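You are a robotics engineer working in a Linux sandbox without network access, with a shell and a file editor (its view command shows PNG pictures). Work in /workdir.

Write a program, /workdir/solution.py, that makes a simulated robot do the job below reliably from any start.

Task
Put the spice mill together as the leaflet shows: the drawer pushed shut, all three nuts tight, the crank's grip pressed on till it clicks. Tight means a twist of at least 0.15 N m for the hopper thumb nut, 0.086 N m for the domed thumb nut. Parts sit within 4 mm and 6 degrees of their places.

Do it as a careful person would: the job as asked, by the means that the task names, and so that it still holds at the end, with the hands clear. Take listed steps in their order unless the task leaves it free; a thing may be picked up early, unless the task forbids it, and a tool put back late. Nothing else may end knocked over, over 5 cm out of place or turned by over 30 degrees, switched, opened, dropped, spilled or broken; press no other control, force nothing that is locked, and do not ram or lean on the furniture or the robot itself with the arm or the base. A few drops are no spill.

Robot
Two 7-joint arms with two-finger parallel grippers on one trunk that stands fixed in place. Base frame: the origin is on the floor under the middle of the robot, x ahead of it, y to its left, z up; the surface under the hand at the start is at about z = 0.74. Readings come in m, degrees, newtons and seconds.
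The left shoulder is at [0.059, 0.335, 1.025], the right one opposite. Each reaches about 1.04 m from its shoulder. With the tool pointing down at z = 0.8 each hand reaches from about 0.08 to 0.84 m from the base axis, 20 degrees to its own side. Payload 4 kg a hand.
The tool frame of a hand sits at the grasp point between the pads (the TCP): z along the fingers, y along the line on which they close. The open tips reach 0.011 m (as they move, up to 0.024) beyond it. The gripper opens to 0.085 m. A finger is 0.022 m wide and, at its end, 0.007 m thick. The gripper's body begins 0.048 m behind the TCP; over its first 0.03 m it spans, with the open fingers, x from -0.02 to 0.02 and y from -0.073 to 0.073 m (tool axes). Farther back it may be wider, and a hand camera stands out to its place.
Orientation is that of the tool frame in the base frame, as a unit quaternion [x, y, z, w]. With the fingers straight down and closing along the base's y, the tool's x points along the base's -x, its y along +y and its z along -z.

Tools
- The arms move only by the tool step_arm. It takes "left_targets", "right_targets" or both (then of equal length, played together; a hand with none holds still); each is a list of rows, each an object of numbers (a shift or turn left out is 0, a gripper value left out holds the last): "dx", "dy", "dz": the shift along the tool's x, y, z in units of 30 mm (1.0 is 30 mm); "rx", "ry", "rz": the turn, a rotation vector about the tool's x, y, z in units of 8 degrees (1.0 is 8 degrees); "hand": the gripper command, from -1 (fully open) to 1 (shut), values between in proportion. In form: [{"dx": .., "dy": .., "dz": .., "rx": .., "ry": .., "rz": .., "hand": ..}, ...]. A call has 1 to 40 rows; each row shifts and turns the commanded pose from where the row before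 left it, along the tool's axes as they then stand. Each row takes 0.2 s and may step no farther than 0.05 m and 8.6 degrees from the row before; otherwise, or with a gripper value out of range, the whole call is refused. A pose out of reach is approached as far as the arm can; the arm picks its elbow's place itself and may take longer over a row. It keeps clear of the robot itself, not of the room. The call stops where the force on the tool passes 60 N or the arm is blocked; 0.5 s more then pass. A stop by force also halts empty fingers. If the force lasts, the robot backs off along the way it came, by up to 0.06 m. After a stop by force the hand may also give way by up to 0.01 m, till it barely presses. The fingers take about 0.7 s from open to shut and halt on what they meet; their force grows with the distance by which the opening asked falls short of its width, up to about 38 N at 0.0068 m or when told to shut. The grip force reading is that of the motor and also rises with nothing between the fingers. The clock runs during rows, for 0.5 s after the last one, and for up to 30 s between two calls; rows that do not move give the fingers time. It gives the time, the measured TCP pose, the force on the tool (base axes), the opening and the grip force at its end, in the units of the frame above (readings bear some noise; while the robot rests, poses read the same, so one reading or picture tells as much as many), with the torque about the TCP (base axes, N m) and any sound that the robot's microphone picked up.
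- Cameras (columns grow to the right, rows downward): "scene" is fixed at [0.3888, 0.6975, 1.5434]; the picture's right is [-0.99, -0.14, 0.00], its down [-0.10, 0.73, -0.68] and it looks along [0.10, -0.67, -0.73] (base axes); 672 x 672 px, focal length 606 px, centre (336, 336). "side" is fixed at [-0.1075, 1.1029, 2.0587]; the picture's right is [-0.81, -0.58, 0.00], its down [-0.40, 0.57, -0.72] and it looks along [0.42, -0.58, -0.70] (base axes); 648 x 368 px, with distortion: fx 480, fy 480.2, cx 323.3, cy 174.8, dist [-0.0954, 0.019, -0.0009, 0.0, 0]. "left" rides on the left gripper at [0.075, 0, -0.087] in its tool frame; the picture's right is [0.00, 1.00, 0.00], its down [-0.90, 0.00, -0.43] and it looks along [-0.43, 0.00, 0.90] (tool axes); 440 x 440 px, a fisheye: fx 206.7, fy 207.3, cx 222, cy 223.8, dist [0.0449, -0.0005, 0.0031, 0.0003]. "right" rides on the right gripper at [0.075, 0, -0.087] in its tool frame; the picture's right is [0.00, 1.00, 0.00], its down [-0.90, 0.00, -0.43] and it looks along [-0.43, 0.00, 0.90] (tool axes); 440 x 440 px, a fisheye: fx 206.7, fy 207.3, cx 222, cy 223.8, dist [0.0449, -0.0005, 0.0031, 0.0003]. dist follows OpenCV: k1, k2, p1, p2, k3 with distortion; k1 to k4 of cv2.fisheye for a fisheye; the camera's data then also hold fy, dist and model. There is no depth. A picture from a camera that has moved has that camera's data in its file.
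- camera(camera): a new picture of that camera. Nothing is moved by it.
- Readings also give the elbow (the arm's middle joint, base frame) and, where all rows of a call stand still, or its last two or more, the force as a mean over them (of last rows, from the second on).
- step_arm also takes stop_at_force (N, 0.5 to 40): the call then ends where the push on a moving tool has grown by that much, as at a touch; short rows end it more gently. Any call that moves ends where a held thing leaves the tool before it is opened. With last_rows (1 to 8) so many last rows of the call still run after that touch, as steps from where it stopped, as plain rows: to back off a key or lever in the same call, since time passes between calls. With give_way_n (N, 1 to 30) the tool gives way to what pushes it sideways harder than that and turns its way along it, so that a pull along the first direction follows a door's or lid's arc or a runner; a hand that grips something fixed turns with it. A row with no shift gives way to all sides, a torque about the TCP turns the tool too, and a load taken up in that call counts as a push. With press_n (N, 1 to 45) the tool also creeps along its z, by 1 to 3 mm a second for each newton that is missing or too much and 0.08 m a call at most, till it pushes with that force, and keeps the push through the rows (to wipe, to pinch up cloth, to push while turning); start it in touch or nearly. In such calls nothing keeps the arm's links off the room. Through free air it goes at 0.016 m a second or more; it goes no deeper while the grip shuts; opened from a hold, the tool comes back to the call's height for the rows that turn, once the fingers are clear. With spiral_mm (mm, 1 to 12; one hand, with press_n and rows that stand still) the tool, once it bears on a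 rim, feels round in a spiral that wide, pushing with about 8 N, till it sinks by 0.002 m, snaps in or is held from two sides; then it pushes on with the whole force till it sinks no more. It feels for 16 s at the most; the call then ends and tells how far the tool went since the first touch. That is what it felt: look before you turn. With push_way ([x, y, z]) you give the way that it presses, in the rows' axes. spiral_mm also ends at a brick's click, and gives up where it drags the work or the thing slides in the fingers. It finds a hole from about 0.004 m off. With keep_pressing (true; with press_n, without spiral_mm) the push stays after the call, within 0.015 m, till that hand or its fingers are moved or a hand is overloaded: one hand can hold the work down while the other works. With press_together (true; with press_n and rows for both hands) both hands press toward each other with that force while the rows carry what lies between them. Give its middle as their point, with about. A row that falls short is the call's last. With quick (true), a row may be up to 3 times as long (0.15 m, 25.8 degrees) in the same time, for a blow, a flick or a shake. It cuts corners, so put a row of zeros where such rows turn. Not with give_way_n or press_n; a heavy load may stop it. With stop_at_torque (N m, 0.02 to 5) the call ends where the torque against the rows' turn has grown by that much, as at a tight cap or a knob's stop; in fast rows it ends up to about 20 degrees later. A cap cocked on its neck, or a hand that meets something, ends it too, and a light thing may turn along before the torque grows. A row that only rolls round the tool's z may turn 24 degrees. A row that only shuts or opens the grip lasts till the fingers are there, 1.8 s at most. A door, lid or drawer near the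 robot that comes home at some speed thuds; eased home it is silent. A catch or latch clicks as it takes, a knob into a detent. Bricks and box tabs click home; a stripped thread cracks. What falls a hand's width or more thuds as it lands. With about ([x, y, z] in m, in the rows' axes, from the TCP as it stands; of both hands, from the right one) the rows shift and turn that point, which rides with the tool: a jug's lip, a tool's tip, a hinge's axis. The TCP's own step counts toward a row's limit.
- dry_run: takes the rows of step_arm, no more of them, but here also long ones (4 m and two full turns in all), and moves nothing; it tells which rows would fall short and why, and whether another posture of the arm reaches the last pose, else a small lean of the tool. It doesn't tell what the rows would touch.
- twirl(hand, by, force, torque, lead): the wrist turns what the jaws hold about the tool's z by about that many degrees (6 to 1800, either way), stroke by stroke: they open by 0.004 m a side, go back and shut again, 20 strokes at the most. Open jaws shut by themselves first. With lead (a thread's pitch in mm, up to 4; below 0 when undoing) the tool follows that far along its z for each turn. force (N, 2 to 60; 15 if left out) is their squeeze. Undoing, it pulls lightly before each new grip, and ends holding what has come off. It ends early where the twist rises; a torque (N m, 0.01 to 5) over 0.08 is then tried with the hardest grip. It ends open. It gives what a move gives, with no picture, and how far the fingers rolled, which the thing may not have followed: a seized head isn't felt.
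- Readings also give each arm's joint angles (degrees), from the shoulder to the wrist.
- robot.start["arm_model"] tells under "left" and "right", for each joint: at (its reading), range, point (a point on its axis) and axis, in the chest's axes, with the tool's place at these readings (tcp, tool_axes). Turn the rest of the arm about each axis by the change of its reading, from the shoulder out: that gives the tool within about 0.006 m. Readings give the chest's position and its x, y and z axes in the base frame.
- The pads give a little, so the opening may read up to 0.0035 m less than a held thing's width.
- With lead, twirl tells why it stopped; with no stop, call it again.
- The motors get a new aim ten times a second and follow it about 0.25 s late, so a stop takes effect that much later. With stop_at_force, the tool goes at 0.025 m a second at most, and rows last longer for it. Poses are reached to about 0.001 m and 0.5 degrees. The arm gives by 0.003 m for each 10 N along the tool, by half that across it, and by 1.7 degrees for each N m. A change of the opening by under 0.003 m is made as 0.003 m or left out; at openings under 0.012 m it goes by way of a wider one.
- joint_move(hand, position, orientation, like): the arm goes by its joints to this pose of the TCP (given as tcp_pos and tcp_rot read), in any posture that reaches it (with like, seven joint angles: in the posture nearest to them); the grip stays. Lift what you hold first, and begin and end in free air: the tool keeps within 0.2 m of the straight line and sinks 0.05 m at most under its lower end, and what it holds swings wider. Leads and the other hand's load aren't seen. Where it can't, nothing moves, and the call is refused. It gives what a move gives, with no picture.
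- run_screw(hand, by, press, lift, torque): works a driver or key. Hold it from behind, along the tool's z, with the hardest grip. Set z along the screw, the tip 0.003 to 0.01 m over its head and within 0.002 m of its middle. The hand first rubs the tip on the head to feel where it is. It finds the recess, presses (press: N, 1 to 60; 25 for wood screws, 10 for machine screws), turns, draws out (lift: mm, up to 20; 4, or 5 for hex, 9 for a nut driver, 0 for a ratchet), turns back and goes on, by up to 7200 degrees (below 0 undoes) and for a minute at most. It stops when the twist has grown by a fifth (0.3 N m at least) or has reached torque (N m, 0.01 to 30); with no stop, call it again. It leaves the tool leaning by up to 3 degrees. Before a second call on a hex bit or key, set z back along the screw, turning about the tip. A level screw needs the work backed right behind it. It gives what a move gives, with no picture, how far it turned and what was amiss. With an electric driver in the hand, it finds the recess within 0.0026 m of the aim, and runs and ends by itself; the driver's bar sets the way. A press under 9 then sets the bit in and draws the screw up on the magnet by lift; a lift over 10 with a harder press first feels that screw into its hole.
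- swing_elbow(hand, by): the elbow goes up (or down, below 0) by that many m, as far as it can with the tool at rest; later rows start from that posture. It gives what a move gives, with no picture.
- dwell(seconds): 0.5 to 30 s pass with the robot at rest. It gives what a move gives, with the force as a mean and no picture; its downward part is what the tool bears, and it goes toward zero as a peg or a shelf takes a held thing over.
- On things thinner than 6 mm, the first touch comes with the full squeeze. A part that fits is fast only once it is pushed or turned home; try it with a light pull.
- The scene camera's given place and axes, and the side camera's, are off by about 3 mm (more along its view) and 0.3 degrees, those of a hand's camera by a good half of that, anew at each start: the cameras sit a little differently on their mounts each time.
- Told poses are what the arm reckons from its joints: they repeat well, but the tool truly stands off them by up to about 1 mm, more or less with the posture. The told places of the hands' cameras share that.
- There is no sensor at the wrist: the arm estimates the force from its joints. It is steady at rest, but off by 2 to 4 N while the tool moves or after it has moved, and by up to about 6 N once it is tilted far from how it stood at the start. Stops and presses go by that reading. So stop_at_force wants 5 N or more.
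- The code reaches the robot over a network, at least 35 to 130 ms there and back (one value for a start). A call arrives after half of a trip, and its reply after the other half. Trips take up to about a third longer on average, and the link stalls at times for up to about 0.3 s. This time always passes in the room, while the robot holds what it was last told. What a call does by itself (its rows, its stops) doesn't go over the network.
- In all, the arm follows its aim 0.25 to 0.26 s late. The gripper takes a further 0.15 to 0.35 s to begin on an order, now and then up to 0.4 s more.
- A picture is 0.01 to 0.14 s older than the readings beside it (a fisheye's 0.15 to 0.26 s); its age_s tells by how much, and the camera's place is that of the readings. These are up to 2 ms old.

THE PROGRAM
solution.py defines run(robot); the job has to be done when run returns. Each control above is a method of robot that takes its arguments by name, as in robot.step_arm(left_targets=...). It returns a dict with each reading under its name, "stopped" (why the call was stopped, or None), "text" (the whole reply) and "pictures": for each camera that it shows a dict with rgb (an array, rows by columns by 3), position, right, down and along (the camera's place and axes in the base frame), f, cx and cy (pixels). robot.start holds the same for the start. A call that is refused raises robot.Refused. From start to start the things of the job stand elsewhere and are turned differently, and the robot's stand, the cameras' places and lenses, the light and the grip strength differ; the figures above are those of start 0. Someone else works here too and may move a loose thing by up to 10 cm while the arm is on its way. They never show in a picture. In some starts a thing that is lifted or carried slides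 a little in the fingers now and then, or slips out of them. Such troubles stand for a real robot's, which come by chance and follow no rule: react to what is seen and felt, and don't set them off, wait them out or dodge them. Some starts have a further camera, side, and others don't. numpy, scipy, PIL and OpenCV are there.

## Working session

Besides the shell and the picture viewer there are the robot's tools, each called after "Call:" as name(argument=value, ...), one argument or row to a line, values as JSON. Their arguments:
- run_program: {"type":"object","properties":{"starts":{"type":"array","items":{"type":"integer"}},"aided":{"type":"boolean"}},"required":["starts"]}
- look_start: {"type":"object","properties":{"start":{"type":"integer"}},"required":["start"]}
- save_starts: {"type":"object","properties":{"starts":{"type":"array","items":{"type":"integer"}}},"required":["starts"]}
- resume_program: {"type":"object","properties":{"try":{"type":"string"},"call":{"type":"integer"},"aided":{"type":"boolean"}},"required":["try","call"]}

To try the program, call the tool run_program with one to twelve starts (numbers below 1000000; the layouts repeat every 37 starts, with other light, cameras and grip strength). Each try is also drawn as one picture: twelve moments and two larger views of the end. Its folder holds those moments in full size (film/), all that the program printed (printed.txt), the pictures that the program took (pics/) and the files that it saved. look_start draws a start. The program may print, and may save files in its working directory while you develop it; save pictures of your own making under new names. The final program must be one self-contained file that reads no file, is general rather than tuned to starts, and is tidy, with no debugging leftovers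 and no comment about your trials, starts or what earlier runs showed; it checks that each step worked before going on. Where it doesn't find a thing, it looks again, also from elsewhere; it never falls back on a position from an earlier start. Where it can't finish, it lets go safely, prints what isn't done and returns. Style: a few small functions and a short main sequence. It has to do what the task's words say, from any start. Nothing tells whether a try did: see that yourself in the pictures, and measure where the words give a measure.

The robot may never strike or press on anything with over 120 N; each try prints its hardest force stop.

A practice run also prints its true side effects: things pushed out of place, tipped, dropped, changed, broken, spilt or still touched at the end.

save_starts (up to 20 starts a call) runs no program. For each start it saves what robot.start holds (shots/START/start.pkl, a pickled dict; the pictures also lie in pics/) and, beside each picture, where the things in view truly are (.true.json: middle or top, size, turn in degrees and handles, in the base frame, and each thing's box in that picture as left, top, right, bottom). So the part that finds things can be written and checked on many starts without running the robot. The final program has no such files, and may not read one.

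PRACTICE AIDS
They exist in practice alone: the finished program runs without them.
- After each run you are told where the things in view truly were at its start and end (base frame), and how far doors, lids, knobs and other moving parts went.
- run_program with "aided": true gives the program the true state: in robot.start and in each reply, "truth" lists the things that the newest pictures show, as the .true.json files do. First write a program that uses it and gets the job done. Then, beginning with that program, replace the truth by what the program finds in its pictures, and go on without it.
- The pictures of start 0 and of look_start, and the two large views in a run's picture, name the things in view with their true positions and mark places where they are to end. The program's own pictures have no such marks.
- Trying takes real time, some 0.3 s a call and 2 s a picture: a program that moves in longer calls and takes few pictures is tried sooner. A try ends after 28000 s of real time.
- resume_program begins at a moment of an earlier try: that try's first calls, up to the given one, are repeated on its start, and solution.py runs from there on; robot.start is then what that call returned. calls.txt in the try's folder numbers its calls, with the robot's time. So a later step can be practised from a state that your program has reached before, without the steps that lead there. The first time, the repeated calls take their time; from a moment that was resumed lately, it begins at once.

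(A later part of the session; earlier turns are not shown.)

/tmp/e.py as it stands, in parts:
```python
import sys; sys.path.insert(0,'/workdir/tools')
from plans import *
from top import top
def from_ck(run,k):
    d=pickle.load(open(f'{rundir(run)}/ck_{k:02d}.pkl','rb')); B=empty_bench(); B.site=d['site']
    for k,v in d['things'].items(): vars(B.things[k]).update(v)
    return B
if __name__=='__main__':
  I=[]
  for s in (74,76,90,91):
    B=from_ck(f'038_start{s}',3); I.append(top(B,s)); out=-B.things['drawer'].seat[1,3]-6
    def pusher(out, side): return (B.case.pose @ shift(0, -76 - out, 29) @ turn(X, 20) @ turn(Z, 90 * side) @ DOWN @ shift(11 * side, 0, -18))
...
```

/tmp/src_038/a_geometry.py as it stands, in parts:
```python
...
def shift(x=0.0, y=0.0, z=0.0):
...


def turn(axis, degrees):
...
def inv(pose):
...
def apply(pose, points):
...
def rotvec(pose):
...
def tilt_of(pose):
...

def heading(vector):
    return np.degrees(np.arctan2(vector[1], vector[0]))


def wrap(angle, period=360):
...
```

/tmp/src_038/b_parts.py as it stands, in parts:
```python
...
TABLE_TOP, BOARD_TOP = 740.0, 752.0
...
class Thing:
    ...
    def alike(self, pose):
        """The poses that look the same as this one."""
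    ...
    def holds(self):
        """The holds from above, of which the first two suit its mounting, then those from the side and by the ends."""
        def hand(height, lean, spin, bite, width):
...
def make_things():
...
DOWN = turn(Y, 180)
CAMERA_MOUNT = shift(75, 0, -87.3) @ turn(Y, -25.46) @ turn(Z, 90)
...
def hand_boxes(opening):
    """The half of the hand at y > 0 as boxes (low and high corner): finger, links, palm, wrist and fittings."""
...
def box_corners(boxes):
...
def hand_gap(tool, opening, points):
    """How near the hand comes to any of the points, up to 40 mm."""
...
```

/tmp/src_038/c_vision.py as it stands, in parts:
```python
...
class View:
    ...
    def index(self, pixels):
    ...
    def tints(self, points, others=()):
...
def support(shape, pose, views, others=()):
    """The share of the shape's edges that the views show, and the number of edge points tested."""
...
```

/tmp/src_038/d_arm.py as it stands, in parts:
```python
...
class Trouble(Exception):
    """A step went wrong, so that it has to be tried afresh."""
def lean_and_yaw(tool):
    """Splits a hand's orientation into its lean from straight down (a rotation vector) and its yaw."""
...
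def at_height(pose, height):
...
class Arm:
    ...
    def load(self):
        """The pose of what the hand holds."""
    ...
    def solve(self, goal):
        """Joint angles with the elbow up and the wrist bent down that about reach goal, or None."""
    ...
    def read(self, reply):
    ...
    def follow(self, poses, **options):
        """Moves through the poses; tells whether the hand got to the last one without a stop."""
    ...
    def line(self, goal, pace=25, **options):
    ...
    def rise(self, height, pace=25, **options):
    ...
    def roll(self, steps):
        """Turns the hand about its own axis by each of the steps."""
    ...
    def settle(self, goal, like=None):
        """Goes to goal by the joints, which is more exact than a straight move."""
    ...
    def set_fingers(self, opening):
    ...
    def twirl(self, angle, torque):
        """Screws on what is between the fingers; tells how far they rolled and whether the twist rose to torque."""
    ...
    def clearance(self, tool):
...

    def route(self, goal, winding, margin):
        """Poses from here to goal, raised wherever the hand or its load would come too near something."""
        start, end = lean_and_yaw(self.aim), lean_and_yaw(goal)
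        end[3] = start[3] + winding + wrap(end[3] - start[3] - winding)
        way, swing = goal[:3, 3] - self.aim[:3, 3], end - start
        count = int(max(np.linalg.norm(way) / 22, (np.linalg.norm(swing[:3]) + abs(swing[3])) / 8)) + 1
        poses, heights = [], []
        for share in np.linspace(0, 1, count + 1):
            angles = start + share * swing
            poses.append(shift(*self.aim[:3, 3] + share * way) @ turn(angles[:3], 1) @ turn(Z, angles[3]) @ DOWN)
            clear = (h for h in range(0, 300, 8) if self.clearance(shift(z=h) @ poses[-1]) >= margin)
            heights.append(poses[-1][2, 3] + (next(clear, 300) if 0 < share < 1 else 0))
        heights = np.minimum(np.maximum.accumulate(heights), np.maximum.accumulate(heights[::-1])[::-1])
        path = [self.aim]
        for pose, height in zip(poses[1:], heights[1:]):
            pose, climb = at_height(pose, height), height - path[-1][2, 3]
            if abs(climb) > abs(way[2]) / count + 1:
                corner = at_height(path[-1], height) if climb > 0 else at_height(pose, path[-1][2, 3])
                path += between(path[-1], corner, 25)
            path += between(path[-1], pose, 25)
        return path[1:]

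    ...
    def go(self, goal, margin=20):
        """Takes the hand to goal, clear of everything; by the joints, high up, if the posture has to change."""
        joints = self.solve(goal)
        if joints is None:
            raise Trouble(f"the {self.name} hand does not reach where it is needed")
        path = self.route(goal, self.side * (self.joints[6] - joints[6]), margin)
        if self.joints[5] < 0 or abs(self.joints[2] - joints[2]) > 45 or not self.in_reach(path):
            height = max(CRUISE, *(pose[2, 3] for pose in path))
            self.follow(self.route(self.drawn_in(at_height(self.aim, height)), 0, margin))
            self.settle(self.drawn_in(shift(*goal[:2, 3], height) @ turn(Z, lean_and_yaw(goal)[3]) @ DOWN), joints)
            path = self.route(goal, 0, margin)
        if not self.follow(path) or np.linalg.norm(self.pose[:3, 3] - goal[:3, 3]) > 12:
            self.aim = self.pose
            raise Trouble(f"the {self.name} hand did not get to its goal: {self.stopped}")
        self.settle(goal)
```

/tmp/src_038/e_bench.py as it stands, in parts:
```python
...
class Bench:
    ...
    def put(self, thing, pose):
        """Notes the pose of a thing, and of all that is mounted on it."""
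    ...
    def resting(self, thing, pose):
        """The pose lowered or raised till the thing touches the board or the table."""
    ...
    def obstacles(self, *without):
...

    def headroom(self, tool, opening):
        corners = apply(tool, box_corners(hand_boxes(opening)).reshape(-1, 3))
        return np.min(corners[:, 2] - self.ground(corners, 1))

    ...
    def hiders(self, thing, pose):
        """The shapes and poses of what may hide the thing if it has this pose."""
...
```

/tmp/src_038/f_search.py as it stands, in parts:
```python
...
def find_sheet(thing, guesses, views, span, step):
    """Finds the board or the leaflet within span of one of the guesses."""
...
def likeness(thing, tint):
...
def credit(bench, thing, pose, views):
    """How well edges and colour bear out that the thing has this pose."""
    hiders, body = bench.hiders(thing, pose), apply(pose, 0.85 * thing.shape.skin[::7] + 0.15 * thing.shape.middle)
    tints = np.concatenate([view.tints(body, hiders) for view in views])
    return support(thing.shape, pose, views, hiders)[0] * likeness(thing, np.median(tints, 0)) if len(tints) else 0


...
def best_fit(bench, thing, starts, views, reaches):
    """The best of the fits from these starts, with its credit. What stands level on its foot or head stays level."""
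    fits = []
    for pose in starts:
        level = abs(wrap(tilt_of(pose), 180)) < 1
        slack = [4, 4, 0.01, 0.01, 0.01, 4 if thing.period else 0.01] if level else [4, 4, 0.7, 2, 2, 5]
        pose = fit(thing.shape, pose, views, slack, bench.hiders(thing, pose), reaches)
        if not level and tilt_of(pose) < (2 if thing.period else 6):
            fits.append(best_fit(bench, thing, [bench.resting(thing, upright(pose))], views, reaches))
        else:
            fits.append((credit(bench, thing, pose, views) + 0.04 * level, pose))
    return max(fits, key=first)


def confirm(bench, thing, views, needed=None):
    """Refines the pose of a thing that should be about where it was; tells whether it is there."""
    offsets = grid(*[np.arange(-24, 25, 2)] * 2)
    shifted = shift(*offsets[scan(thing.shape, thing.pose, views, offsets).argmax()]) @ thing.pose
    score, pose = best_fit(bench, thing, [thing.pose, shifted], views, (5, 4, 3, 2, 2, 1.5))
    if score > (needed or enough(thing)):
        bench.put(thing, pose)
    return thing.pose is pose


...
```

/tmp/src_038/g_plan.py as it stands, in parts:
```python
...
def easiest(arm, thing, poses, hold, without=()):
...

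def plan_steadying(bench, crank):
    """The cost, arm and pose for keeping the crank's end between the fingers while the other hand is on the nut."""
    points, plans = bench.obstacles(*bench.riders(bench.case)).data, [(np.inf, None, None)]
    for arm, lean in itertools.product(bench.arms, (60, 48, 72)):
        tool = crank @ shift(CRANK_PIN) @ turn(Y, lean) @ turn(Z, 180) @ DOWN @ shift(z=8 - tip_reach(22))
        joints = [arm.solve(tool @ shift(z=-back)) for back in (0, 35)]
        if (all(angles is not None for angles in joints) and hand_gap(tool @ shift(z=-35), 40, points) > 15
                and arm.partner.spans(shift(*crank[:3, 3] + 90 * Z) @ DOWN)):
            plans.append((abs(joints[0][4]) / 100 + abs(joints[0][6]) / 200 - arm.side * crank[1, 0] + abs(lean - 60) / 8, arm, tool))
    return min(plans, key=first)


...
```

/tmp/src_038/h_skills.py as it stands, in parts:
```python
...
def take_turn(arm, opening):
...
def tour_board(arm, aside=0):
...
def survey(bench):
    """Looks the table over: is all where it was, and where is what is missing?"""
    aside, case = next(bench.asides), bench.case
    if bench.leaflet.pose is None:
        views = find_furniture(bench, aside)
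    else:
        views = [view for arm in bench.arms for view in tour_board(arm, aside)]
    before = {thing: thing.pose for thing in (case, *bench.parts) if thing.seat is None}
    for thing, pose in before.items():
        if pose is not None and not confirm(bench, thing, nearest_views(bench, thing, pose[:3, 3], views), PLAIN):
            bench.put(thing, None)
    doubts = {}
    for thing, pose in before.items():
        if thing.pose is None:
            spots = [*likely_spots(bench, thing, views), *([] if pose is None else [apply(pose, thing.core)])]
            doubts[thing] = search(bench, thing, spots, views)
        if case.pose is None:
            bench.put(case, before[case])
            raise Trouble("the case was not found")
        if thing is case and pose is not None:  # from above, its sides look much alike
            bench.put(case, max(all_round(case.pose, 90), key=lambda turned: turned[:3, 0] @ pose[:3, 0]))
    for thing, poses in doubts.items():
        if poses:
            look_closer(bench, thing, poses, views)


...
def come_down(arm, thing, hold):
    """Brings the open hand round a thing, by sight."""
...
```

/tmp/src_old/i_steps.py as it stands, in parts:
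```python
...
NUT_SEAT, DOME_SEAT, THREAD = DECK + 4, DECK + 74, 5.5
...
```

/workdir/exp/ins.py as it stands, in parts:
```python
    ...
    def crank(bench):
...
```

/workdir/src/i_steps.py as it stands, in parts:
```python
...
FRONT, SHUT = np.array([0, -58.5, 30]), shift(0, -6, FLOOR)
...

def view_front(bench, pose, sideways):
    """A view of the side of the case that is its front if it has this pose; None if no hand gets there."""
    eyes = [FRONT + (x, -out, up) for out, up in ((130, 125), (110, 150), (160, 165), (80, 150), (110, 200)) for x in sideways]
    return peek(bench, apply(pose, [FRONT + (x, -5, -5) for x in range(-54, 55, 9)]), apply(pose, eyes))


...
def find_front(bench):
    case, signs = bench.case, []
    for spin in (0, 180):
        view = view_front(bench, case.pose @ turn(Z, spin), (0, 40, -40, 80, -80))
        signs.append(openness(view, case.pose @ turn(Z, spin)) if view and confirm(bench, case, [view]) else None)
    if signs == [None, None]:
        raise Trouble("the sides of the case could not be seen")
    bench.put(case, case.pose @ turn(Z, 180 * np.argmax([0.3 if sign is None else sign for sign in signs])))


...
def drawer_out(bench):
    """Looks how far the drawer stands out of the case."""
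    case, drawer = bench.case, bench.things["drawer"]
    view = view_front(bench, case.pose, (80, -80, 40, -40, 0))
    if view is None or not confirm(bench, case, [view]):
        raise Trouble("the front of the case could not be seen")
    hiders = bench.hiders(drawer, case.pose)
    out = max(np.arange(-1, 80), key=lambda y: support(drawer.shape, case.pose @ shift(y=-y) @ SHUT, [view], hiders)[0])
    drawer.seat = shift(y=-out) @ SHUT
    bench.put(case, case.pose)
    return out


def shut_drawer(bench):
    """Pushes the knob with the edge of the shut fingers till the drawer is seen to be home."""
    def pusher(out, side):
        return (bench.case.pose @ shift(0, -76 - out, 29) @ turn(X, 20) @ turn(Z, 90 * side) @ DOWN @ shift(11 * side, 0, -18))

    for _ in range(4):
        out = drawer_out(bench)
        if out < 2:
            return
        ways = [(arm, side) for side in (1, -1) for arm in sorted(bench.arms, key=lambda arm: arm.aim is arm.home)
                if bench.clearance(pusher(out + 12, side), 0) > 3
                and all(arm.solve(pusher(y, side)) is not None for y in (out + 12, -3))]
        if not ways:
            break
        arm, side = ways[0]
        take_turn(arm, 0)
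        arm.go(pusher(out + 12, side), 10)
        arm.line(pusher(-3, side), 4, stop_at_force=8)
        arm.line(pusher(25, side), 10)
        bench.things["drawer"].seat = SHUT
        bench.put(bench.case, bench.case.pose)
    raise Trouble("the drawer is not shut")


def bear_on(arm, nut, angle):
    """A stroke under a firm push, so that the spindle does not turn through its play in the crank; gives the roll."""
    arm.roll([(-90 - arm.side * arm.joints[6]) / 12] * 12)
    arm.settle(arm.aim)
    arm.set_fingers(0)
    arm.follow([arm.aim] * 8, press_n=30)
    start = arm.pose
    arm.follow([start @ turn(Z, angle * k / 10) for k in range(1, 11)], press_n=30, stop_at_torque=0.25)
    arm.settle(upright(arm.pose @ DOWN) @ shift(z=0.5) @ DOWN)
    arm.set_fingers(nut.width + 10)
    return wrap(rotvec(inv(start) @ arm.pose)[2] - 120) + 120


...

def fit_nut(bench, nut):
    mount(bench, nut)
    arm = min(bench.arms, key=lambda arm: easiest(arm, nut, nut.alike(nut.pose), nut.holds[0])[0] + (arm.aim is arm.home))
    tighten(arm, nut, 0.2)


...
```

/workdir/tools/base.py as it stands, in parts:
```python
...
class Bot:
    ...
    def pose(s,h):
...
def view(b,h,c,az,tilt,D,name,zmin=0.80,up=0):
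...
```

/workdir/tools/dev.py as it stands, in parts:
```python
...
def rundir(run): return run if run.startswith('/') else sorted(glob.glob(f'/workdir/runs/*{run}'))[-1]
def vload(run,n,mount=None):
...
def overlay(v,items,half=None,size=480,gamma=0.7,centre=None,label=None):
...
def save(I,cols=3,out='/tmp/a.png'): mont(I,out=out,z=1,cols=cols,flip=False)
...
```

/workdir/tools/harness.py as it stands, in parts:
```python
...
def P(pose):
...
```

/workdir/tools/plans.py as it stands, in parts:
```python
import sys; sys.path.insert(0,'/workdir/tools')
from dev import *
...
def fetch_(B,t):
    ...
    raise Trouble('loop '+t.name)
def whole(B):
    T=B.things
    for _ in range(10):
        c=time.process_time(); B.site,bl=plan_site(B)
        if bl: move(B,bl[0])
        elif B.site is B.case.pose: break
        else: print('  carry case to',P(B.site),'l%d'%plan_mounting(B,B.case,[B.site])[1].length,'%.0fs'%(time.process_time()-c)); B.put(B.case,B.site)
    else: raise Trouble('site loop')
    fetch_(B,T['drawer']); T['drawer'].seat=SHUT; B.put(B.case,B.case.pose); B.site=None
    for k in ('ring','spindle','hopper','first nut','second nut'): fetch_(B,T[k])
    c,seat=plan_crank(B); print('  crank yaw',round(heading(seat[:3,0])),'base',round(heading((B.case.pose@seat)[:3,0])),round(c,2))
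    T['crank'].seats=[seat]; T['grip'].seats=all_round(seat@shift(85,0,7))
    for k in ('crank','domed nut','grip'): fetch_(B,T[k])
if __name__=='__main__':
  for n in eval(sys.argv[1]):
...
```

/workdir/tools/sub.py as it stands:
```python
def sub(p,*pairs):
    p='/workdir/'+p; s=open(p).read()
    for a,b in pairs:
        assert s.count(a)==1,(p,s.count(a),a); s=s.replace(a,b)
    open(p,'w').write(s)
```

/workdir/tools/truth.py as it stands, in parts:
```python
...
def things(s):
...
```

```bash
cd /workdir; cat > /tmp/p2.py <<'EOF'
from sub import sub
s=open('src/i_steps.py').read()
a=s.index("def bear_on"); b=s.index("def fit_nut")
s=s[:a]+'''def bear_on(arm, nut):
    """A stroke under a firm push, which keeps the spindle from turning through all its play in the crank."""
    arm.roll([(-90 - arm.side * arm.joints[6]) / 12] * 12)
    arm.settle(arm.aim)
    arm.set_fingers(0)
    arm.follow([arm.aim] * 6, press_n=18)
    start, angles = arm.pose, [0, *range(0, min(200, 2140 - int(nut.turned)) + 1, 10)]
    free = arm.follow([start @ turn(Z, angle) for angle in angles], press_n=18, stop_at_torque=0.3)
    arm.settle(arm.pose)
    arm.set_fingers(nut.width + 10)
    return (rotvec(inv(start) @ arm.pose)[2] + 30) % 360 - 30, not free


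def follow_nut(arm, nut, rolled):
    """Notes how far the nut has gone down its thread, and centres the open hand on it again."""
    nut.turned += rolled
    nut.seat = shift(z=-min(THREAD, nut.turned / 360)) @ nut.seats[0]
    nut.pose = at_height(nut.pose, (arm.bench.case.pose @ nut.seat)[2, 3])
    arm.settle(shift(*(nut.pose @ nut.holds[0].pose)[:3, 3]) @ turn(Z, lean_and_yaw(arm.pose)[3]) @ DOWN)


def tighten(arm, nut, torque, on_spindle=False):
    """Runs a nut down its thread till it takes the torque, and checks that it is down and turns no more."""
    _, nut.pose = easiest(arm, nut, nut.alike(nut.pose), nut.holds[0])
    come_down(arm, nut, nut.holds[0])
    arm.set_fingers(nut.width - 3)
    arm.follow([arm.aim @ turn(Z, 6 * k) for k in range(6)], press_n=4)
    for _ in range(12):
        rolled, tight = arm.twirl(580, torque)
        follow_nut(arm, nut, rolled)
        if tight and rolled < 15 and nut.turned > 1600:
            arm.rise(50, 10)
            return
        while on_spindle and not tight and 1650 < nut.turned < 2120:
            rolled, tight = bear_on(arm, nut)
            follow_nut(arm, nut, rolled)
    raise Trouble(f"the {nut.name} did not get tight")


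'''+s[b:]
a=s.index("def shut_drawer"); b=s.index("def bear_on")
s=s[:a]+'''def shut_drawer(bench):
    """Pushes the knob with the edge of the shut fingers till the drawer is seen to be home."""
    for _ in range(4):
        out = drawer_out(bench)
        if out < 2:
            return
        arm, home = plan_push(bench, out)
        if arm is None:
            break
        outward = -bench.case.pose[:3, 1]
        take_turn(arm, 0)
        arm.go(shift(*(out + 12) * outward) @ home, 10)
        arm.line(shift(*-3 * outward) @ home, 4, stop_at_force=8)
        arm.line(shift(*25 * outward) @ home, 10)
        bench.things["drawer"].seat = SHUT
        bench.put(bench.case, bench.case.pose)
    raise Trouble("the drawer is not shut")


'''+s[b:]
open('src/i_steps.py','w').write(s)
sub('src/i_steps.py',
('''def view_front(bench, pose, sideways):
    """A view of the side of the case that is its front if it has this pose; None if no hand gets there."""
    eyes = [FRONT + (x, -out, up) for out, up in ((130, 125), (110, 150), (160, 165), (80, 150), (110, 200)) for x in sideways]
''','''def view_front(bench, pose, spots, sideways):
    """A view of the side of the case that is its front if it has this pose; None if no hand gets there."""
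    eyes = [FRONT + (x, -out, up) for out, up in spots for x in sideways]
'''),
('''        view = view_front(bench, case.pose @ turn(Z, spin), (0, 40, -40, 80, -80))
''','''        view = view_front(bench, case.pose @ turn(Z, spin), ((130, 125), (110, 150), (160, 165), (80, 150), (110, 200)),
                          (0, 40, -40, 80, -80))
'''),
("view_front(bench, case.pose, (80, -80, 40, -40, 0))","view_front(bench, case.pose, ((110, 150), (70, 160), (30, 190)), (100, -100, 140, -140, 50, -50))"),
)
sub('src/g_plan.py',
('''def plan_steadying(''','''def plan_push(bench, out):
    """An arm that can push the drawer home from so far out, and the pose of its shut hand at the end; or None twice."""
    case, points = bench.case.pose, bench.obstacles(bench.things["drawer"]).data
    arms = sorted(bench.arms, key=lambda arm: arm.aim is arm.home)
    for slant, lean, side, arm in itertools.product((0, 18, -18, 32, -32), (20, 8, 35), (1, -1), arms):
        home = (case @ shift(0, -76, 31.5) @ turn(Y, slant) @ shift(z=-2.5) @ turn(X, lean) @ turn(Z, 90 * side) @ DOWN
                @ shift(11 * side, 0, -18))
        way = [shift(*case[:3, :3] @ (0, -y, z)) @ home for y, z in ((0, 0), (out + 12, 0), (out + 12, 50))]
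        if all(arm.solve(tool) is not None and hand_gap(tool, 0, points) > 3 for tool in way):
            return arm, home
    return None, None


def plan_steadying('''))
sub('src/e_bench.py',
('''    def headroom(''','''    def skyline(self, *without):
        """The height over which the way is free even where a loose part has been moved unseen."""
        return max((BOARD_TOP + part.shape.high[2] if part.pose is None else apply(part.pose, part.shape.skin)[:, 2].max()
                    for part in self.parts if part.seat is None and part not in without), default=BOARD_TOP) + 5

    def headroom('''))
sub('src/d_arm.py',
('''    def route(self, goal, winding, margin):
        """Poses from here to goal, raised wherever the hand or its load would come too near something."""
''','''    def sole(self, tool):
        """The height of the lowest point of the load, or of the empty hand."""
        points = apply(self.in_hand, self.held.shape.skin) if self.held else box_corners(hand_boxes(self.opening))
        return apply(tool, points)[..., 2].min()

    def route(self, goal, winding, margin):
        """Poses from here to goal, over the loose parts, and raised wherever the hand or its load comes near something."""
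'''),
('''        poses, heights = [], []
''','''        poses, heights, floor = [], [], self.bench.skyline(self.held) if np.hypot(*way[:2]) > 50 else 0
'''),
('''            clear = (h for h in range(0, 300, 8) if self.clearance(shift(z=h) @ poses[-1]) >= margin)
''','''            lifts = np.arange(max(0, floor - self.sole(poses[-1])), 300, 8)
            clear = (lift for lift in lifts if self.clearance(shift(z=lift) @ poses[-1]) >= margin)
'''),
('''        if not self.follow(path) or np.linalg.norm(self.pose[:3, 3] - goal[:3, 3]) > 12:
''','''        floor = self.bench.skyline(self.held) - 8
        low = len(list(itertools.takewhile(lambda pose: self.sole(pose) < floor, path[::-1])))
        if not (self.follow(path[:len(path) - low]) and self.follow(path[len(path) - low:], stop_at_force=10)
                and np.linalg.norm(self.pose[:3, 3] - goal[:3, 3]) < 12):
'''))
sub('src/h_skills.py',
('''        views = [view for arm in bench.arms for view in tour_board(arm, aside)]
''','''        views = [view for arm in bench.arms for view in tour_board(arm, aside)]
        find_sheet(bench.board, [bench.board.pose], views, 42, 7)
'''))
sub('tools/plans.py',
("fetch_(B,T['drawer']); T['drawer'].seat=SHUT;","""fetch_(B,T['drawer']); T['drawer'].seat=shift(y=-42)@SHUT; B.put(B.case,B.case.pose); front(B,42); T['drawer'].seat=SHUT; B.put(B.case,B.case.pose); front(B,0);"""),
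("for k in ('crank','domed nut','grip'): fetch_(B,T[k])","for k in ('crank','domed nut','grip'): fetch_(B,T[k])\n    front(B,10)"),
("def whole(B):","""class Stop(Exception): pass
def front(B,out):
    def go(self,tool): raise Stop(self.name[0],tool)
    Arm.go=go; view_front.__globals__['take_turn']=lambda *a: None
    try: drawer_out(B)
    except Stop as e: eye=e.args[0],(apply(inv(B.case.pose)@e.args[1],CAMERA_MOUNT[:3,3])-FRONT).round()
    except Trouble: eye='NO VIEW'
    a,h=plan_push(B,out); print('  front',out,*eye,'push',a and (a.name[0],round(180-tilt_of(h))) or 'NO PUSH')
def whole(B):"""))
EOF
PYTHONPATH=tools python3 /tmp/p2.py; grep -n "sheet" runs/038_*/log.txt | awk '{print $4,$NF}' | sort | tr '\n' ';'; cat > /tmp/f.py <<'EOF'
import sys; sys.path.insert(0,'/workdir/tools'); sys.path.insert(0,'/tmp')
from plans import *
from e import from_ck
for s in (74,76,90,91,77,82):
    B=from_ck(f'038_start{s}',3); t=time.time(); print(s); front(B,42); B.things['drawer'].seat=SHUT; B.put(B.case,B.case.pose); front(B,0); print(round(time.time()-t))
EOF
OMP_NUM_THREADS=1 python3 /tmp/f.py
```

```text
board 0.41;board 0.46;board 0.48;board 0.51;board 0.51;board 0.52;board 0.53;board 0.54;board 0.55;board 0.57;board 0.59;board 0.69;leaflet 0.54;leaflet 0.56;leaflet 0.59;leaflet 0.60;leaflet 0.62;leaflet 0.63;leaflet 0.65;leaflet 0.66;leaflet 0.69;leaflet 0.69;leaflet 0.70;leaflet 0.74;74
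  front 42 l [ 100. -110.  150.] push ('l', 20)
  front 0 l [ 100. -110.  150.] push ('l', 20)
1
76
  front 42 l [ 100. -110.  150.] push ('l', 8)
  front 0 l [ 100. -110.  150.] push ('l', 8)
1
90
  front 42 l [ 100. -110.  150.] push ('l', 20)
  front 0 l [ 100. -110.  150.] push ('l', 20)
1
91
  front 42 l [ 100. -110.  150.] push ('l', 8)
  front 0 l [ 100. -110.  150.] push ('l', 20)
1
77
  front 42 l [ 100. -110.  150.] push ('l', 20)
  front 0 l [ 100. -110.  150.] push ('l', 20)
1
82
  front 42 l [ 100. -110.  150.] push ('r', 20)
  front 0 l [ 100. -110.  150.] push ('r', 20)
1
```

```bash
cd /workdir; for s in 74 90; do grep -A4 "STEP push" runs/038_start$s/log.txt | cut -c1-200; done; (OMP_NUM_THREADS=1 python3 tools/plans.py "range(0,37,2)" > /tmp/pl0.txt 2>&1 &) ; OMP_NUM_THREADS=1 timeout 560 python3 tools/plans.py "range(1,37,2)" > /tmp/pl1.txt 2>&1; cat /tmp/pl[01].txt | grep -c layout;  cat /tmp/pl[01].txt | grep "NO \|TROUBLE\|Error"; cat /tmp/pl[01].txt | grep front | cut -d' ' -f4,6- | tr -s ' ' | sed "s/('[lr]',//" | sort | uniq -c
```

```text
[237 417s] STEP push the drawer shut
[242 424s] confirm case 0.22 moved [0. 0. 0.] 0.0 err [-1.5  0.8  0.4] tilt 0 dyaw -0.4 FAILED
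[242 424s] TROUBLE the front of the case could not be seen ['shut_drawer', 'drawer_out']
Trouble: the front of the case could not be seen
[282 470s] confirm case 0.66 moved [ 1.9 -0.3  0. ] 0.6 err [0.5 0.6 0.4] tilt 0 dyaw 0.2 
[182 332s] STEP push the drawer shut
[187 339s] confirm case 0.33 moved [0. 0. 0.] 0.0 err [-1.2 -0.9  0.4] tilt 0 dyaw -0.6 FAILED
[187 339s] TROUBLE the front of the case could not be seen ['shut_drawer', 'drawer_out']
Trouble: the front of the case could not be seen
[227 385s] confirm case 0.69 moved [0.7 0.3 0. ] 0.9 err [-0.5 -0.6  0.4] tilt 0 dyaw 0.3 
34
     32 0 [ 100. -110. 150.] push  20)
      1 0 [ 100. -110. 150.] push  8)
     32 10 [ 100. -110. 150.] push  20)
      1 10 [ 100. -110. 150.] push  27)
     30 42 [ 100. -110. 150.] push  20)
      3 42 [ 100. -110. 150.] push  8)
```

```bash
cd /workdir; cat > /tmp/g.py <<'EOF'
import sys; sys.path.insert(0,'/workdir/tools'); sys.path.insert(0,'/tmp')
from plans import *
from e import from_ck
I=[]
for s,n in ((74,242),(90,187),(107,147)):
    B=from_ck(f'038_start{s}',3); v=vload(f'038_start{s}',n); c=B.case
    hid=B.hiders(c,c.pose); body=apply(c.pose,0.85*c.shape.skin[::7]+0.15*c.shape.middle)
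    cast=pickle.load(open(f'{rundir(f"038_start{s}")}/ck_03.pkl','rb'))['arms'][v.d['hand']]['cast']; v.tint-=cast
    t=np.median(v.tints(body,hid),0); sc,p=best_fit(B,c,[c.pose],[v],(5,4,3,2,2,1.5))
    print(s,support(c.shape,p,[v],hid),t,likeness(c,t),cast)
    I.append(overlay(v,[(c.shape,p),(B.things['drawer'].shape,B.things['drawer'].pose)],gamma=1))
save(I)
EOF
OMP_NUM_THREADS=1 python3 /tmp/g.py
```

```text
74 (np.float64(0.6615145938202773), 574) [0.12 0.03] 0.29805633280068045 [-0.03 -0.02]
90 (np.float64(0.6809680285000715), 522) [0.13 0.05] 0.4209787255704654 [-0.04 -0.02]
107 (np.float64(0.70273954374798), 537) [0.38 0.35] 0.8755173584253506 [0.06 0.04]
```

View /tmp/a.png

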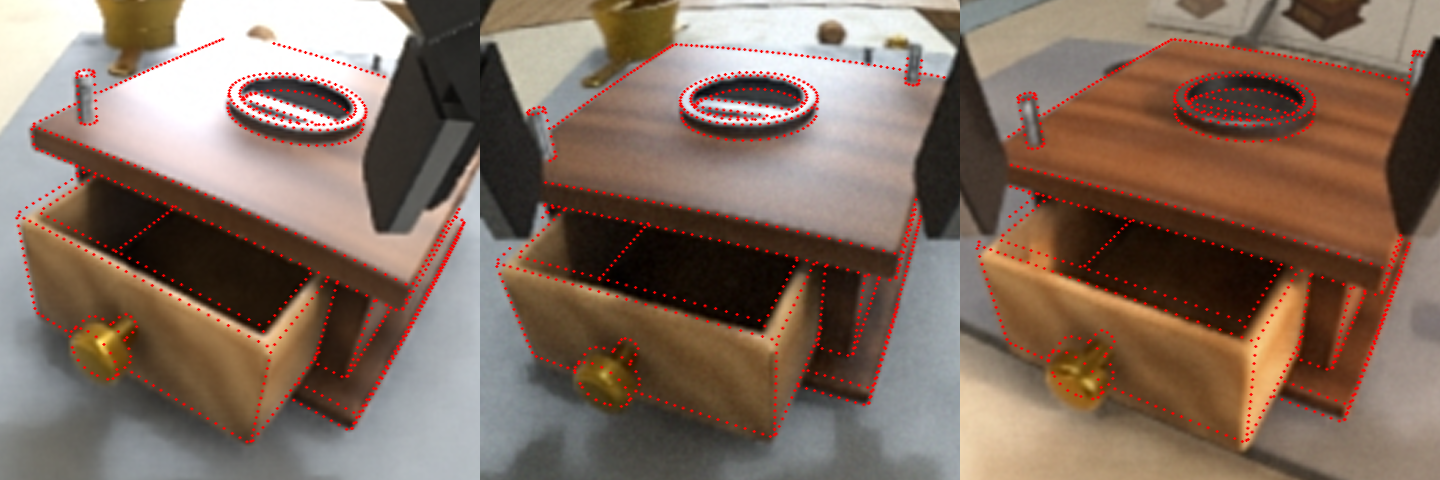

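```bash
cd /workdir; cat > /tmp/p3.py <<'EOF'
from sub import sub
sub('src/f_search.py',
('''    """How well edges and colour bear out that the thing has this pose."""
    hiders, body = bench.hiders(thing, pose), apply(pose, 0.85 * thing.shape.skin[::7] + 0.15 * thing.shape.middle)
    tints = np.concatenate([view.tints(body, hiders) for view in views])
    return support(thing.shape, pose, views, hiders)[0] * likeness(thing, np.median(tints, 0)) if len(tints) else 0
''','''    """How well edges and colour bear out that the thing has this pose. Glare can wash out the colour of the case."""
    hiders, body = bench.hiders(thing, pose), apply(pose, 0.85 * thing.shape.skin[::7] + 0.15 * thing.shape.middle)
    tints = np.concatenate([view.tints(body, hiders) for view in views])
    colour = likeness(thing, np.median(tints, 0)) if len(tints) else 0
    return support(thing.shape, pose, views, hiders)[0] * max(colour, 0.9 * (thing is bench.case))
'''))
EOF
PYTHONPATH=tools python3 /tmp/p3.py; cat runs/038_start{77,82,95,98,100,103,107}/log.txt | grep "confirm" | sed 's/.*confirm //' | awk '{n=($1=="first"||$1=="second"||$1=="domed")?$1" "$2:$1; v=($1=="first"||$1=="second"||$1=="domed")?$3:$2; a[n]=a[n]" "v} END{for(k in a) print k":"a[k]}' | python3 -c "
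import sys,numpy as np
for l in sys.stdin:
    k,v=l.split(':'); v=np.array(v.split(),float); print(k,len(v),np.sort(v)[:8],np.median(v))"; cat /tmp/pl[01].txt | grep -c layout;  cat /tmp/pl[01].txt | grep "NO \|TROUBLE\|Error"
```

```text
domed nut 49 [0.6  0.6  0.61 0.63 0.65 0.66 0.66 0.67] 0.75
first nut 35 [0.49 0.51 0.52 0.55 0.56 0.57 0.64 0.65] 0.69
spindle 44 [0.44 0.44 0.44 0.48 0.49 0.49 0.49 0.5 ] 0.62
hopper 27 [0.72 0.73 0.73 0.74 0.74 0.75 0.75 0.76] 0.82
ring 28 [0.65 0.65 0.67 0.67 0.67 0.68 0.69 0.69] 0.78
second nut 55 [0.46 0.54 0.54 0.55 0.55 0.57 0.57 0.57] 0.7
crank 25 [0.73 0.74 0.76 0.77 0.77 0.77 0.77 0.78] 0.79
drawer 14 [0.65 0.66 0.68 0.7  0.7  0.72 0.73 0.73] 0.73
case 303 [0.25 0.33 0.46 0.48 0.5  0.51 0.54 0.55] 0.77
grip 53 [0.01 0.01 0.53 0.57 0.58 0.6  0.6  0.6 ] 0.77
36
```

```bash
cd /workdir; grep -H "confirm case 0\.[0-5][0-4]\|confirm case 0.[2-4]" runs/038_start{77,82,95,98,100,103,107}/log.txt | cut -c6-150; grep -B3 -A3 "did not close" runs/038_start82/log.txt | cut -c1-200 | head -30
```

```text
038_start82/log.txt:[117 226s] confirm case 0.51 moved [-1.6  0.1 -0. ] 0.5 err [-1.2 -0.3  0.4] tilt 0 dyaw -179.7 
038_start98/log.txt:[160 322s] confirm case 0.50 moved [1.2 1.8 0. ] 0.2 err [-0.5  0.6  0.4] tilt 0 dyaw -0.0 
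038_start107/log.txt:[131 259s] confirm case 0.54 moved [ 0.8 -0.8  0. ] 0.2 err [ 2.3 -0.9  0.4] tilt 0 dyaw 0.5 
038_start107/log.txt:[556 1282s] confirm case 0.25 moved [0. 0. 0.] 0.0 err [16.2  8.2  0.4] tilt 0 dyaw 14.6 FAILED
038_start107/log.txt:[596 1328s] confirm case 0.33 moved [0. 0. 0.] 0.0 err [16.2  8.2  0.4] tilt 0 dyaw 14.6 FAILED
038_start107/log.txt:[601 1355s] confirm case 0.48 moved [-0.3  0.2 -0. ] 0.3 err [ 0.3 -0.4  0.4] tilt 0 dyaw -0.3 
038_start107/log.txt:[609 1365s] confirm case 0.46 moved [ 0.1  0.1 -0. ] 0.0 err [ 0.4 -0.3  0.4] tilt 0 dyaw -0.3 
[288 516s] pick spindle left [693.7 112.7 757.6] yaw 178.8 tilt 97.0 to -3
[293 529s] confirm spindle 0.53 moved [ 2.7 -0.2 -0. ] 0.3 err [3.6 0.  4.4] tilt 98 yaw 85.0 
[295 530s] confirm spindle 0.50 moved [ 0.  -0.  -0.3] 0.6 err [ 3.7 -0.3  4.3] tilt 98 yaw 85.0 
[298 536s] TROUBLE the fingers did not close on the spindle ['mount', 'fetch', 'set_aside', 'pick']
Trouble: the fingers did not close on the spindle
[338 579s] confirm case 0.62 moved [-0.1  2.   0. ] 0.1 err [-0.6  0.8  0.4] tilt 0 dyaw -0.2 
[338 579s] confirm hopper 0.73 moved [-0.2  0.3 -0.1] 0.2 err [-0.4  2.5  0.1] tilt 12 dyaw 0.2 
[338 579s] confirm grip 0.60 moved [0. 0. 0.] 0.0 err [-0.9  1.7  1. ] tilt 78 yaw -62.0 FAILED
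--
[353 616s] pick spindle left [692.6 118.7 757.6] yaw 174.1 tilt 96.9 to -7
[363 650s] confirm spindle 0.49 moved [ 4.  -0.   0.1] 0.6 err [ 2.6 -0.5  3.8] tilt 98 yaw 85.0 
[365 652s] confirm spindle 0.44 moved [ 0.3 -0.1 -0.2] 0.6 err [ 2.9 -0.5  3.5] tilt 98 yaw 85.0 
[368 657s] TROUBLE the fingers did not close on the spindle ['mount', 'fetch', 'set_aside', 'pick']
Trouble: the fingers did not close on the spindle
[408 702s] confirm case 0.59 moved [0. 0. 0.] 0.0 err [-0.6  0.8  0.4] tilt 0 dyaw -0.2 FAILED
[408 702s] confirm hopper 0.75 moved [ 0.  -0.5 -0.1] 0.3 err [-0.3  2.1  0.1] tilt 12 dyaw 0.4 
[408 702s] confirm grip 0.57 moved [0. 0. 0.] 0.0 err [-0.7  1.   0.3] tilt 78 yaw -62.0 FAILED
```

```bash
cd /workdir; awk '($1>=292 && $1<=300) || ($1>=362 && $1<=369)' runs/038_start82/calllog.txt | cut -c1-200; grep "plan_move spindle\|pick spindle\|in hand spindle" runs/038_start82/log.txt | cut -c1-220; cat > /tmp/g.py <<'EOF'
import sys; sys.path.insert(0,'/workdir/tools'); sys.path.insert(0,'/tmp')
from plans import *
from e import from_ck
I=[]
for s,n,k in ((107,601,9),(107,609,9),(98,160,2),(82,117,1)):
    B=from_ck(f'038_start{s}',k); v=vload(f'038_start{s}',n); c=B.case; B.put(c,v.d['poses']['case'])
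    hid=B.hiders(c,c.pose); body=apply(c.pose,0.85*c.shape.skin[::7]+0.15*c.shape.middle)
    cast=pickle.load(open(f'{rundir(f"038_start{s}")}/ck_03.pkl','rb'))['arms'][v.d['hand']]['cast']; v.tint-=cast
    t=np.median(v.tints(body,hid),0); sc,p=best_fit(B,c,[c.pose],[v],(5,4,3,2,2,1.5))
    print(s,support(c.shape,p,[v],hid),t,likeness(c,t),sc)
    if n==609: I.append(overlay(v,[(c.shape,p)],gamma=1))
T=make_things()
for n in (295,365):
    v=vload('038_start82',n); I.append(overlay(v,[(T['spindle'].shape,v.d['poses']['spindle'])],half=110))
save(I)
EOF
OMP_NUM_THREADS=1 python3 /tmp/g.py
```

```text
292 528.6 joint_move {'hand': 'left'} p=[730.8 111.  824.5] w=24.1 F=[0.7, -0.8, -0.8] T=[0.23, 0.23, -0.06] j=[ 16  66  -7  37   7  75 -18]  
294 530.5 step_arm {'left_targets': 3} p=[733.5 110.5 796.9] w=24.1 F=[-0.7, -0.4, -1.5] T=[0.13, 0.07, -0.01] j=[ 16  68  -7  37   7  72 -17]  
296 533.0 step_arm {'left_targets': 5, 'stop_at_force': 7} p=[733.3 109.9 774.7] w=24.1 F=[-0.2, -0.8, 0.2] T=[0.29, 0.07, 0.08] j=[ 17  69  -6  39   7  69 -17]  
297 533.8 joint_move {'hand': 'left'} p=[733.5 109.7 775.1] w=24.1 F=[-0.3, -0.8, 0.2] T=[0.28, 0.05, 0.07] j=[ 17  69  -6  39   7  69 -17]  
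298 535.7 step_arm {'left_targets': 1} p=[735.  108.7 779.9] w=0.0 F=[-0.5, -0.6, -0.4] T=[0.18, -0.01, -0.12] j=[ 17  68  -6  39   7  70 -17] stopped in row 1 (left hand): the held thing left the too
299 536.9 step_arm {'left_targets': 1} p=[735.  108.6 780.2] w=9.9 F=[-0.7, -0.6, -0.5] T=[0.19, -0.01, -0.17] j=[ 17  68  -6  39   7  70 -17]  
300 538.2 step_arm {'left_targets': 4} p=[732.5 108.6 819.5] w=9.9 F=[0.2, -0.9, -0.4] T=[0.11, 0.13, -0.09] j=[ 17  66  -6  38   7  73 -17]  
362 650.2 joint_move {'hand': 'left'} p=[729.4 114.3 824.8] w=24.1 F=[-0.6, -0.9, -0.9] T=[0.08, -0.08, -0.23] j=[ 15  65 -11  38  10  74 -15]  
364 652.2 step_arm {'left_targets': 3} p=[733.7 114.2 797.4] w=24.1 F=[-0.7, -0.2, -0.7] T=[-0.07, -0.17, -0.1] j=[ 15  67 -10  39  11  71 -15]  
366 654.7 step_arm {'left_targets': 5, 'stop_at_force': 7} p=[734.3 114.5 775.3] w=24.1 F=[-0.4, -1.0, 0.2] T=[0.28, 0.05, -0.17] j=[ 14  69 -10  40  10  69 -14]  
367 655.5 joint_move {'hand': 'left'} p=[734.2 114.2 775.7] w=24.1 F=[-0.3, -1.0, 0.1] T=[0.29, 0.07, -0.18] j=[ 14  68 -10  40  10  69 -14]  
368 657.4 step_arm {'left_targets': 1} p=[735.  113.7 780.1] w=0.0 F=[-0.5, -0.6, 0.2] T=[0.14, 0.11, -0.1] j=[ 14  68 -10  40  10  69 -14] stopped in row 1 (left hand): the held thing left the tool; 
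369 658.6 step_arm {'left_targets': 1} p=[735.3 113.7 780.5] w=9.9 F=[-0.7, -0.8, 0.7] T=[0.21, 0.02, -0.12] j=[ 14  68 -10  40  10  69 -14]  
[288 516s] plan_move spindle left from [693.7 112.7 757.6] yaw 178.8 tilt 97.0 to -3 to [514.3 105.8 766.8] yaw -140.0 tilt 98.0 to 40 leans 3 2 w 10 7s
[288 516s] pick spindle left [693.7 112.7 757.6] yaw 178.8 tilt 97.0 to -3
[353 616s] plan_move spindle left from [692.6 118.7 757.6] yaw 174.1 tilt 96.9 to -7 to [514.3 105.8 766.8] yaw -140.0 tilt 98.0 to 40 leans 3 2 w 10 6s
[353 616s] pick spindle left [692.6 118.7 757.6] yaw 174.1 tilt 96.9 to -7
[423 755s] plan_move spindle left from [693.1 119.4 757.9] yaw 179.6 tilt 97.8 to -7 to [514.  119.8 766.8] yaw -140.0 tilt 98.0 to 40 leans 2 2 w 10 7s
[423 755s] pick spindle left [693.1 119.4 757.9] yaw 179.6 tilt 97.8 to -7
[438 790s] in hand spindle [-0.1 -0.  -0. ] [ 0.  0. -0.] support 0.33 107 w 9.6 err [ 3.  -0.1  4. ] tilt 98 yaw 84.0
[479 836s] plan_move spindle left from [694.4 115.9 757.3] yaw -164.6 tilt 98.9 to -5 to [514.  119.8 766.8] yaw -140.0 tilt 98.0 to 40 leans 3 2 w 10 7s
[479 836s] pick spindle left [694.4 115.9 757.3] yaw -164.6 tilt 98.9 to -5
[494 888s] in hand spindle [-0.1 -0.1 -0. ] [ 0. -0. -0.] support 0.33 107 w 9.9 err [ 3.4 -0.2  2.9] tilt 98 yaw 84.0
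[496 890s] in hand spindle [ 0.   0.  -0.7] [0. 0. 0.] support 0.31 109 w 9.9 err [2.5 0.  3.4] tilt 98 yaw 84.0
[500 896s] in hand spindle [ 0.   0.  -0.5] [-0.  0.  0.] support 0.30 107 w 9.9 err [1.9 1.5 3.3] tilt 97 yaw 129.0
[505 902s] plan_move spindle left from [512.1 119.3 766.9] yaw -142.7 tilt 96.7 to 40 to [506.1 124.6 752. ] yaw -120.0 tilt 0.0 leans 47 50 w 10 2s
[505 902s] pick spindle left [512.1 119.3 766.9] yaw -142.7 tilt 96.7 to 40
[516 916s] in hand spindle [ 0.2 -0.  -0.2] [ 0. -0.  0.] support 0.50 99 w 10.4 err [1.6 1.  1.3] tilt 98 yaw 129.0
[518 918s] in hand spindle [0.2 0.  0.2] [ 0.  -0.3  0. ] support 0.59 104 w 10.4 err [2.3 1.3 0.8] tilt 98 yaw 129.0
[522 925s] in hand spindle [-0.2 -0.   0.2] [-0.   0.1  0. ] support 0.51 101 w 10.4 err [ 0.3 -0.   4.4] tilt 1 yaw -22.0
[527 931s] pick spindle left [505.5 124.1 752. ] yaw 135.0 tilt 0.0
[538 947s] in hand spindle [-0.3  0.  -0. ] [ 0. -0. -0.] support 0.44 158 w 10.4 err [-0.1 -0.1 -0.3] tilt 0 yaw -22.0
[540 949s] in hand spindle [-0.  -0.   0.2] [ 0. -0. -0.] support 0.42 159 w 10.4 err [ 0.5 -0.7 -0.7] tilt 0 yaw -22.0
[544 954s] in hand spindle [-0.   0.  -0.2] [ 0. -0. -0.] support 0.43 158 w 10.4 err [ 0.2 -1.3 -0.1] tilt 0 yaw -21.0
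[546 956s] in hand spindle [-0.1  0.  -0.5] [ 0.  -0.1 -0. ] support 0.48 158 w 10.4 err [-0.3 -0.2  0.4] tilt 0 yaw -21.0
107 (np.float64(0.8512956372273172), 199) [0.41 0.45] 0.5336597749383818 0.8042056568497487
107 (np.float64(0.8634532424505897), 202) [0.41 0.45] 0.5095899880428031 0.8182084763842836
98 (np.float64(0.6171987337632618), 244) [0.41 0.36] 0.7312036389078688 0.5954788603869358
82 (np.float64(0.49456967356027326), 228) [0.36 0.34] 0.9461156276177994 0.5121313418630348
```

View /tmp/a.png

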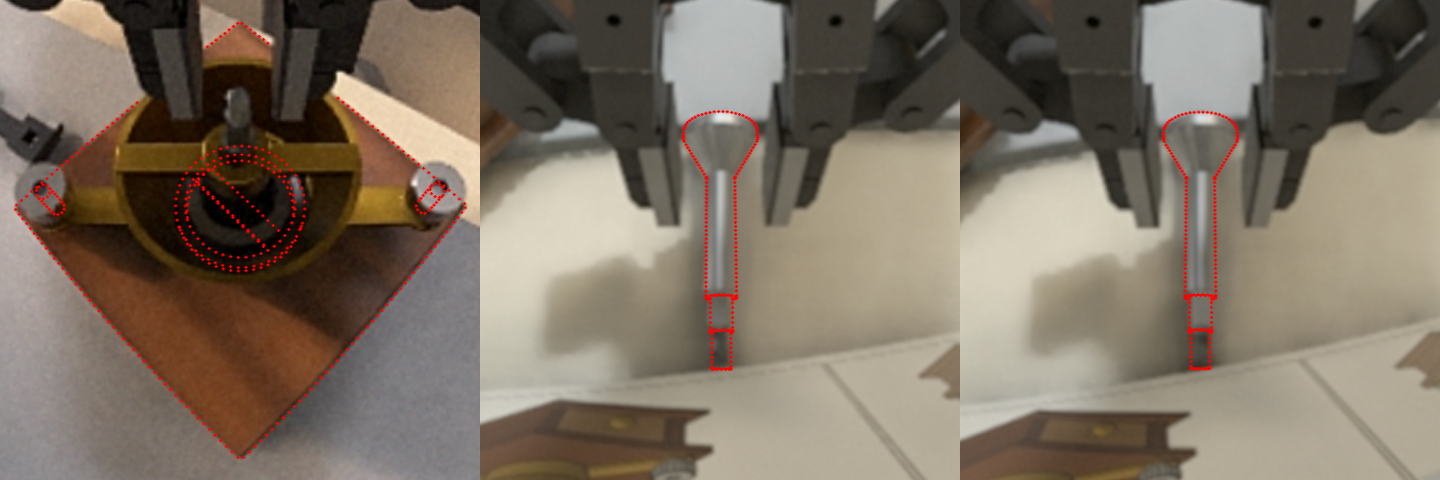

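```bash
cd /workdir; cat > /tmp/p4.py <<'EOF'
from sub import sub
sub('src/f_search.py',
('''            fits.append((credit(bench, thing, pose, views) + 0.04 * level, pose))
''','''            at_rest = level or abs(bench.resting(thing, pose)[2, 3] - pose[2, 3]) < 1.5
            fits.append((credit(bench, thing, pose, views) + 0.04 * level + 0.04 * at_rest - 0.04, pose))
'''),
('''    score, pose = best_fit(bench, thing, [thing.pose, shifted], views, (5, 4, 3, 2, 2, 1.5))
''','''    starts = [thing.pose, shifted] + [bench.resting(thing, thing.pose)] * (not is_level(thing.pose))
    score, pose = best_fit(bench, thing, starts, views, (5, 4, 3, 2, 2, 1.5))
'''),
("        level = abs(wrap(tilt_of(pose), 180)) < 1\n","        level = is_level(pose)\n"),
('''            at_rest = level or abs(bench.resting(thing, pose)[2, 3] - pose[2, 3]) < 1.5
            fits.append((credit(bench, thing, pose, views) + 0.04 * level + 0.04 * at_rest - 0.04, pose))
''','''            afloat = abs(bench.resting(thing, pose)[2, 3] - pose[2, 3]) > 1.5
            fits.append((credit(bench, thing, pose, views) + (0.04 if level else -0.04 * afloat), pose))
'''))
sub('src/a_geometry.py',
('''def heading(''','''def is_level(pose):
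    return bool(abs(wrap(tilt_of(pose), 180)) < 1)


def heading('''))
EOF
PYTHONPATH=tools python3 /tmp/p4.py; cat > /tmp/g.py <<'EOF'
import sys; sys.path.insert(0,'/workdir/tools'); sys.path.insert(0,'/tmp')
from plans import *
from e import from_ck
for ns in ((293,295),(363,365)):
    B=from_ck('038_start82',5); V=[vload('038_start82',n) for n in ns]
    for k,p in V[0].d['poses'].items(): B.things[k].pose=p
    t=B.things['spindle']; print(P(t.pose),B.resting(t,t.pose)[2,3])
    for k in (1,2): print(confirm(B,t,V[:k]),P(t.pose),credit(B,t,t.pose,V[:k]))
EOF
OMP_NUM_THREADS=1 python3 /tmp/g.py
```

```text
[693.69 112.69 757.64] yaw 178.8 tilt 97.0 to -3 753.9140371132648
True [693.69 112.98 753.85] yaw 179.9 tilt 96.6 to -4 0.556783398440843
True [693.82 112.88 753.94] yaw 179.1 tilt 95.6 to -4 0.5002127628445723
[692.56 118.67 757.58] yaw 174.1 tilt 96.9 to -7 753.9131964149483
True [694.05 119.16 753.98] yaw 176.1 tilt 96.4 to -7 0.5103501794885991
True [694.19 118.91 754.02] yaw -179.7 tilt 95.8 to -7 0.4644791814686355
```

```bash
cd /workdir; ./b full; python3 -m pyflakes solution.py 2>/dev/null | head
```

```text
1994 lines
```

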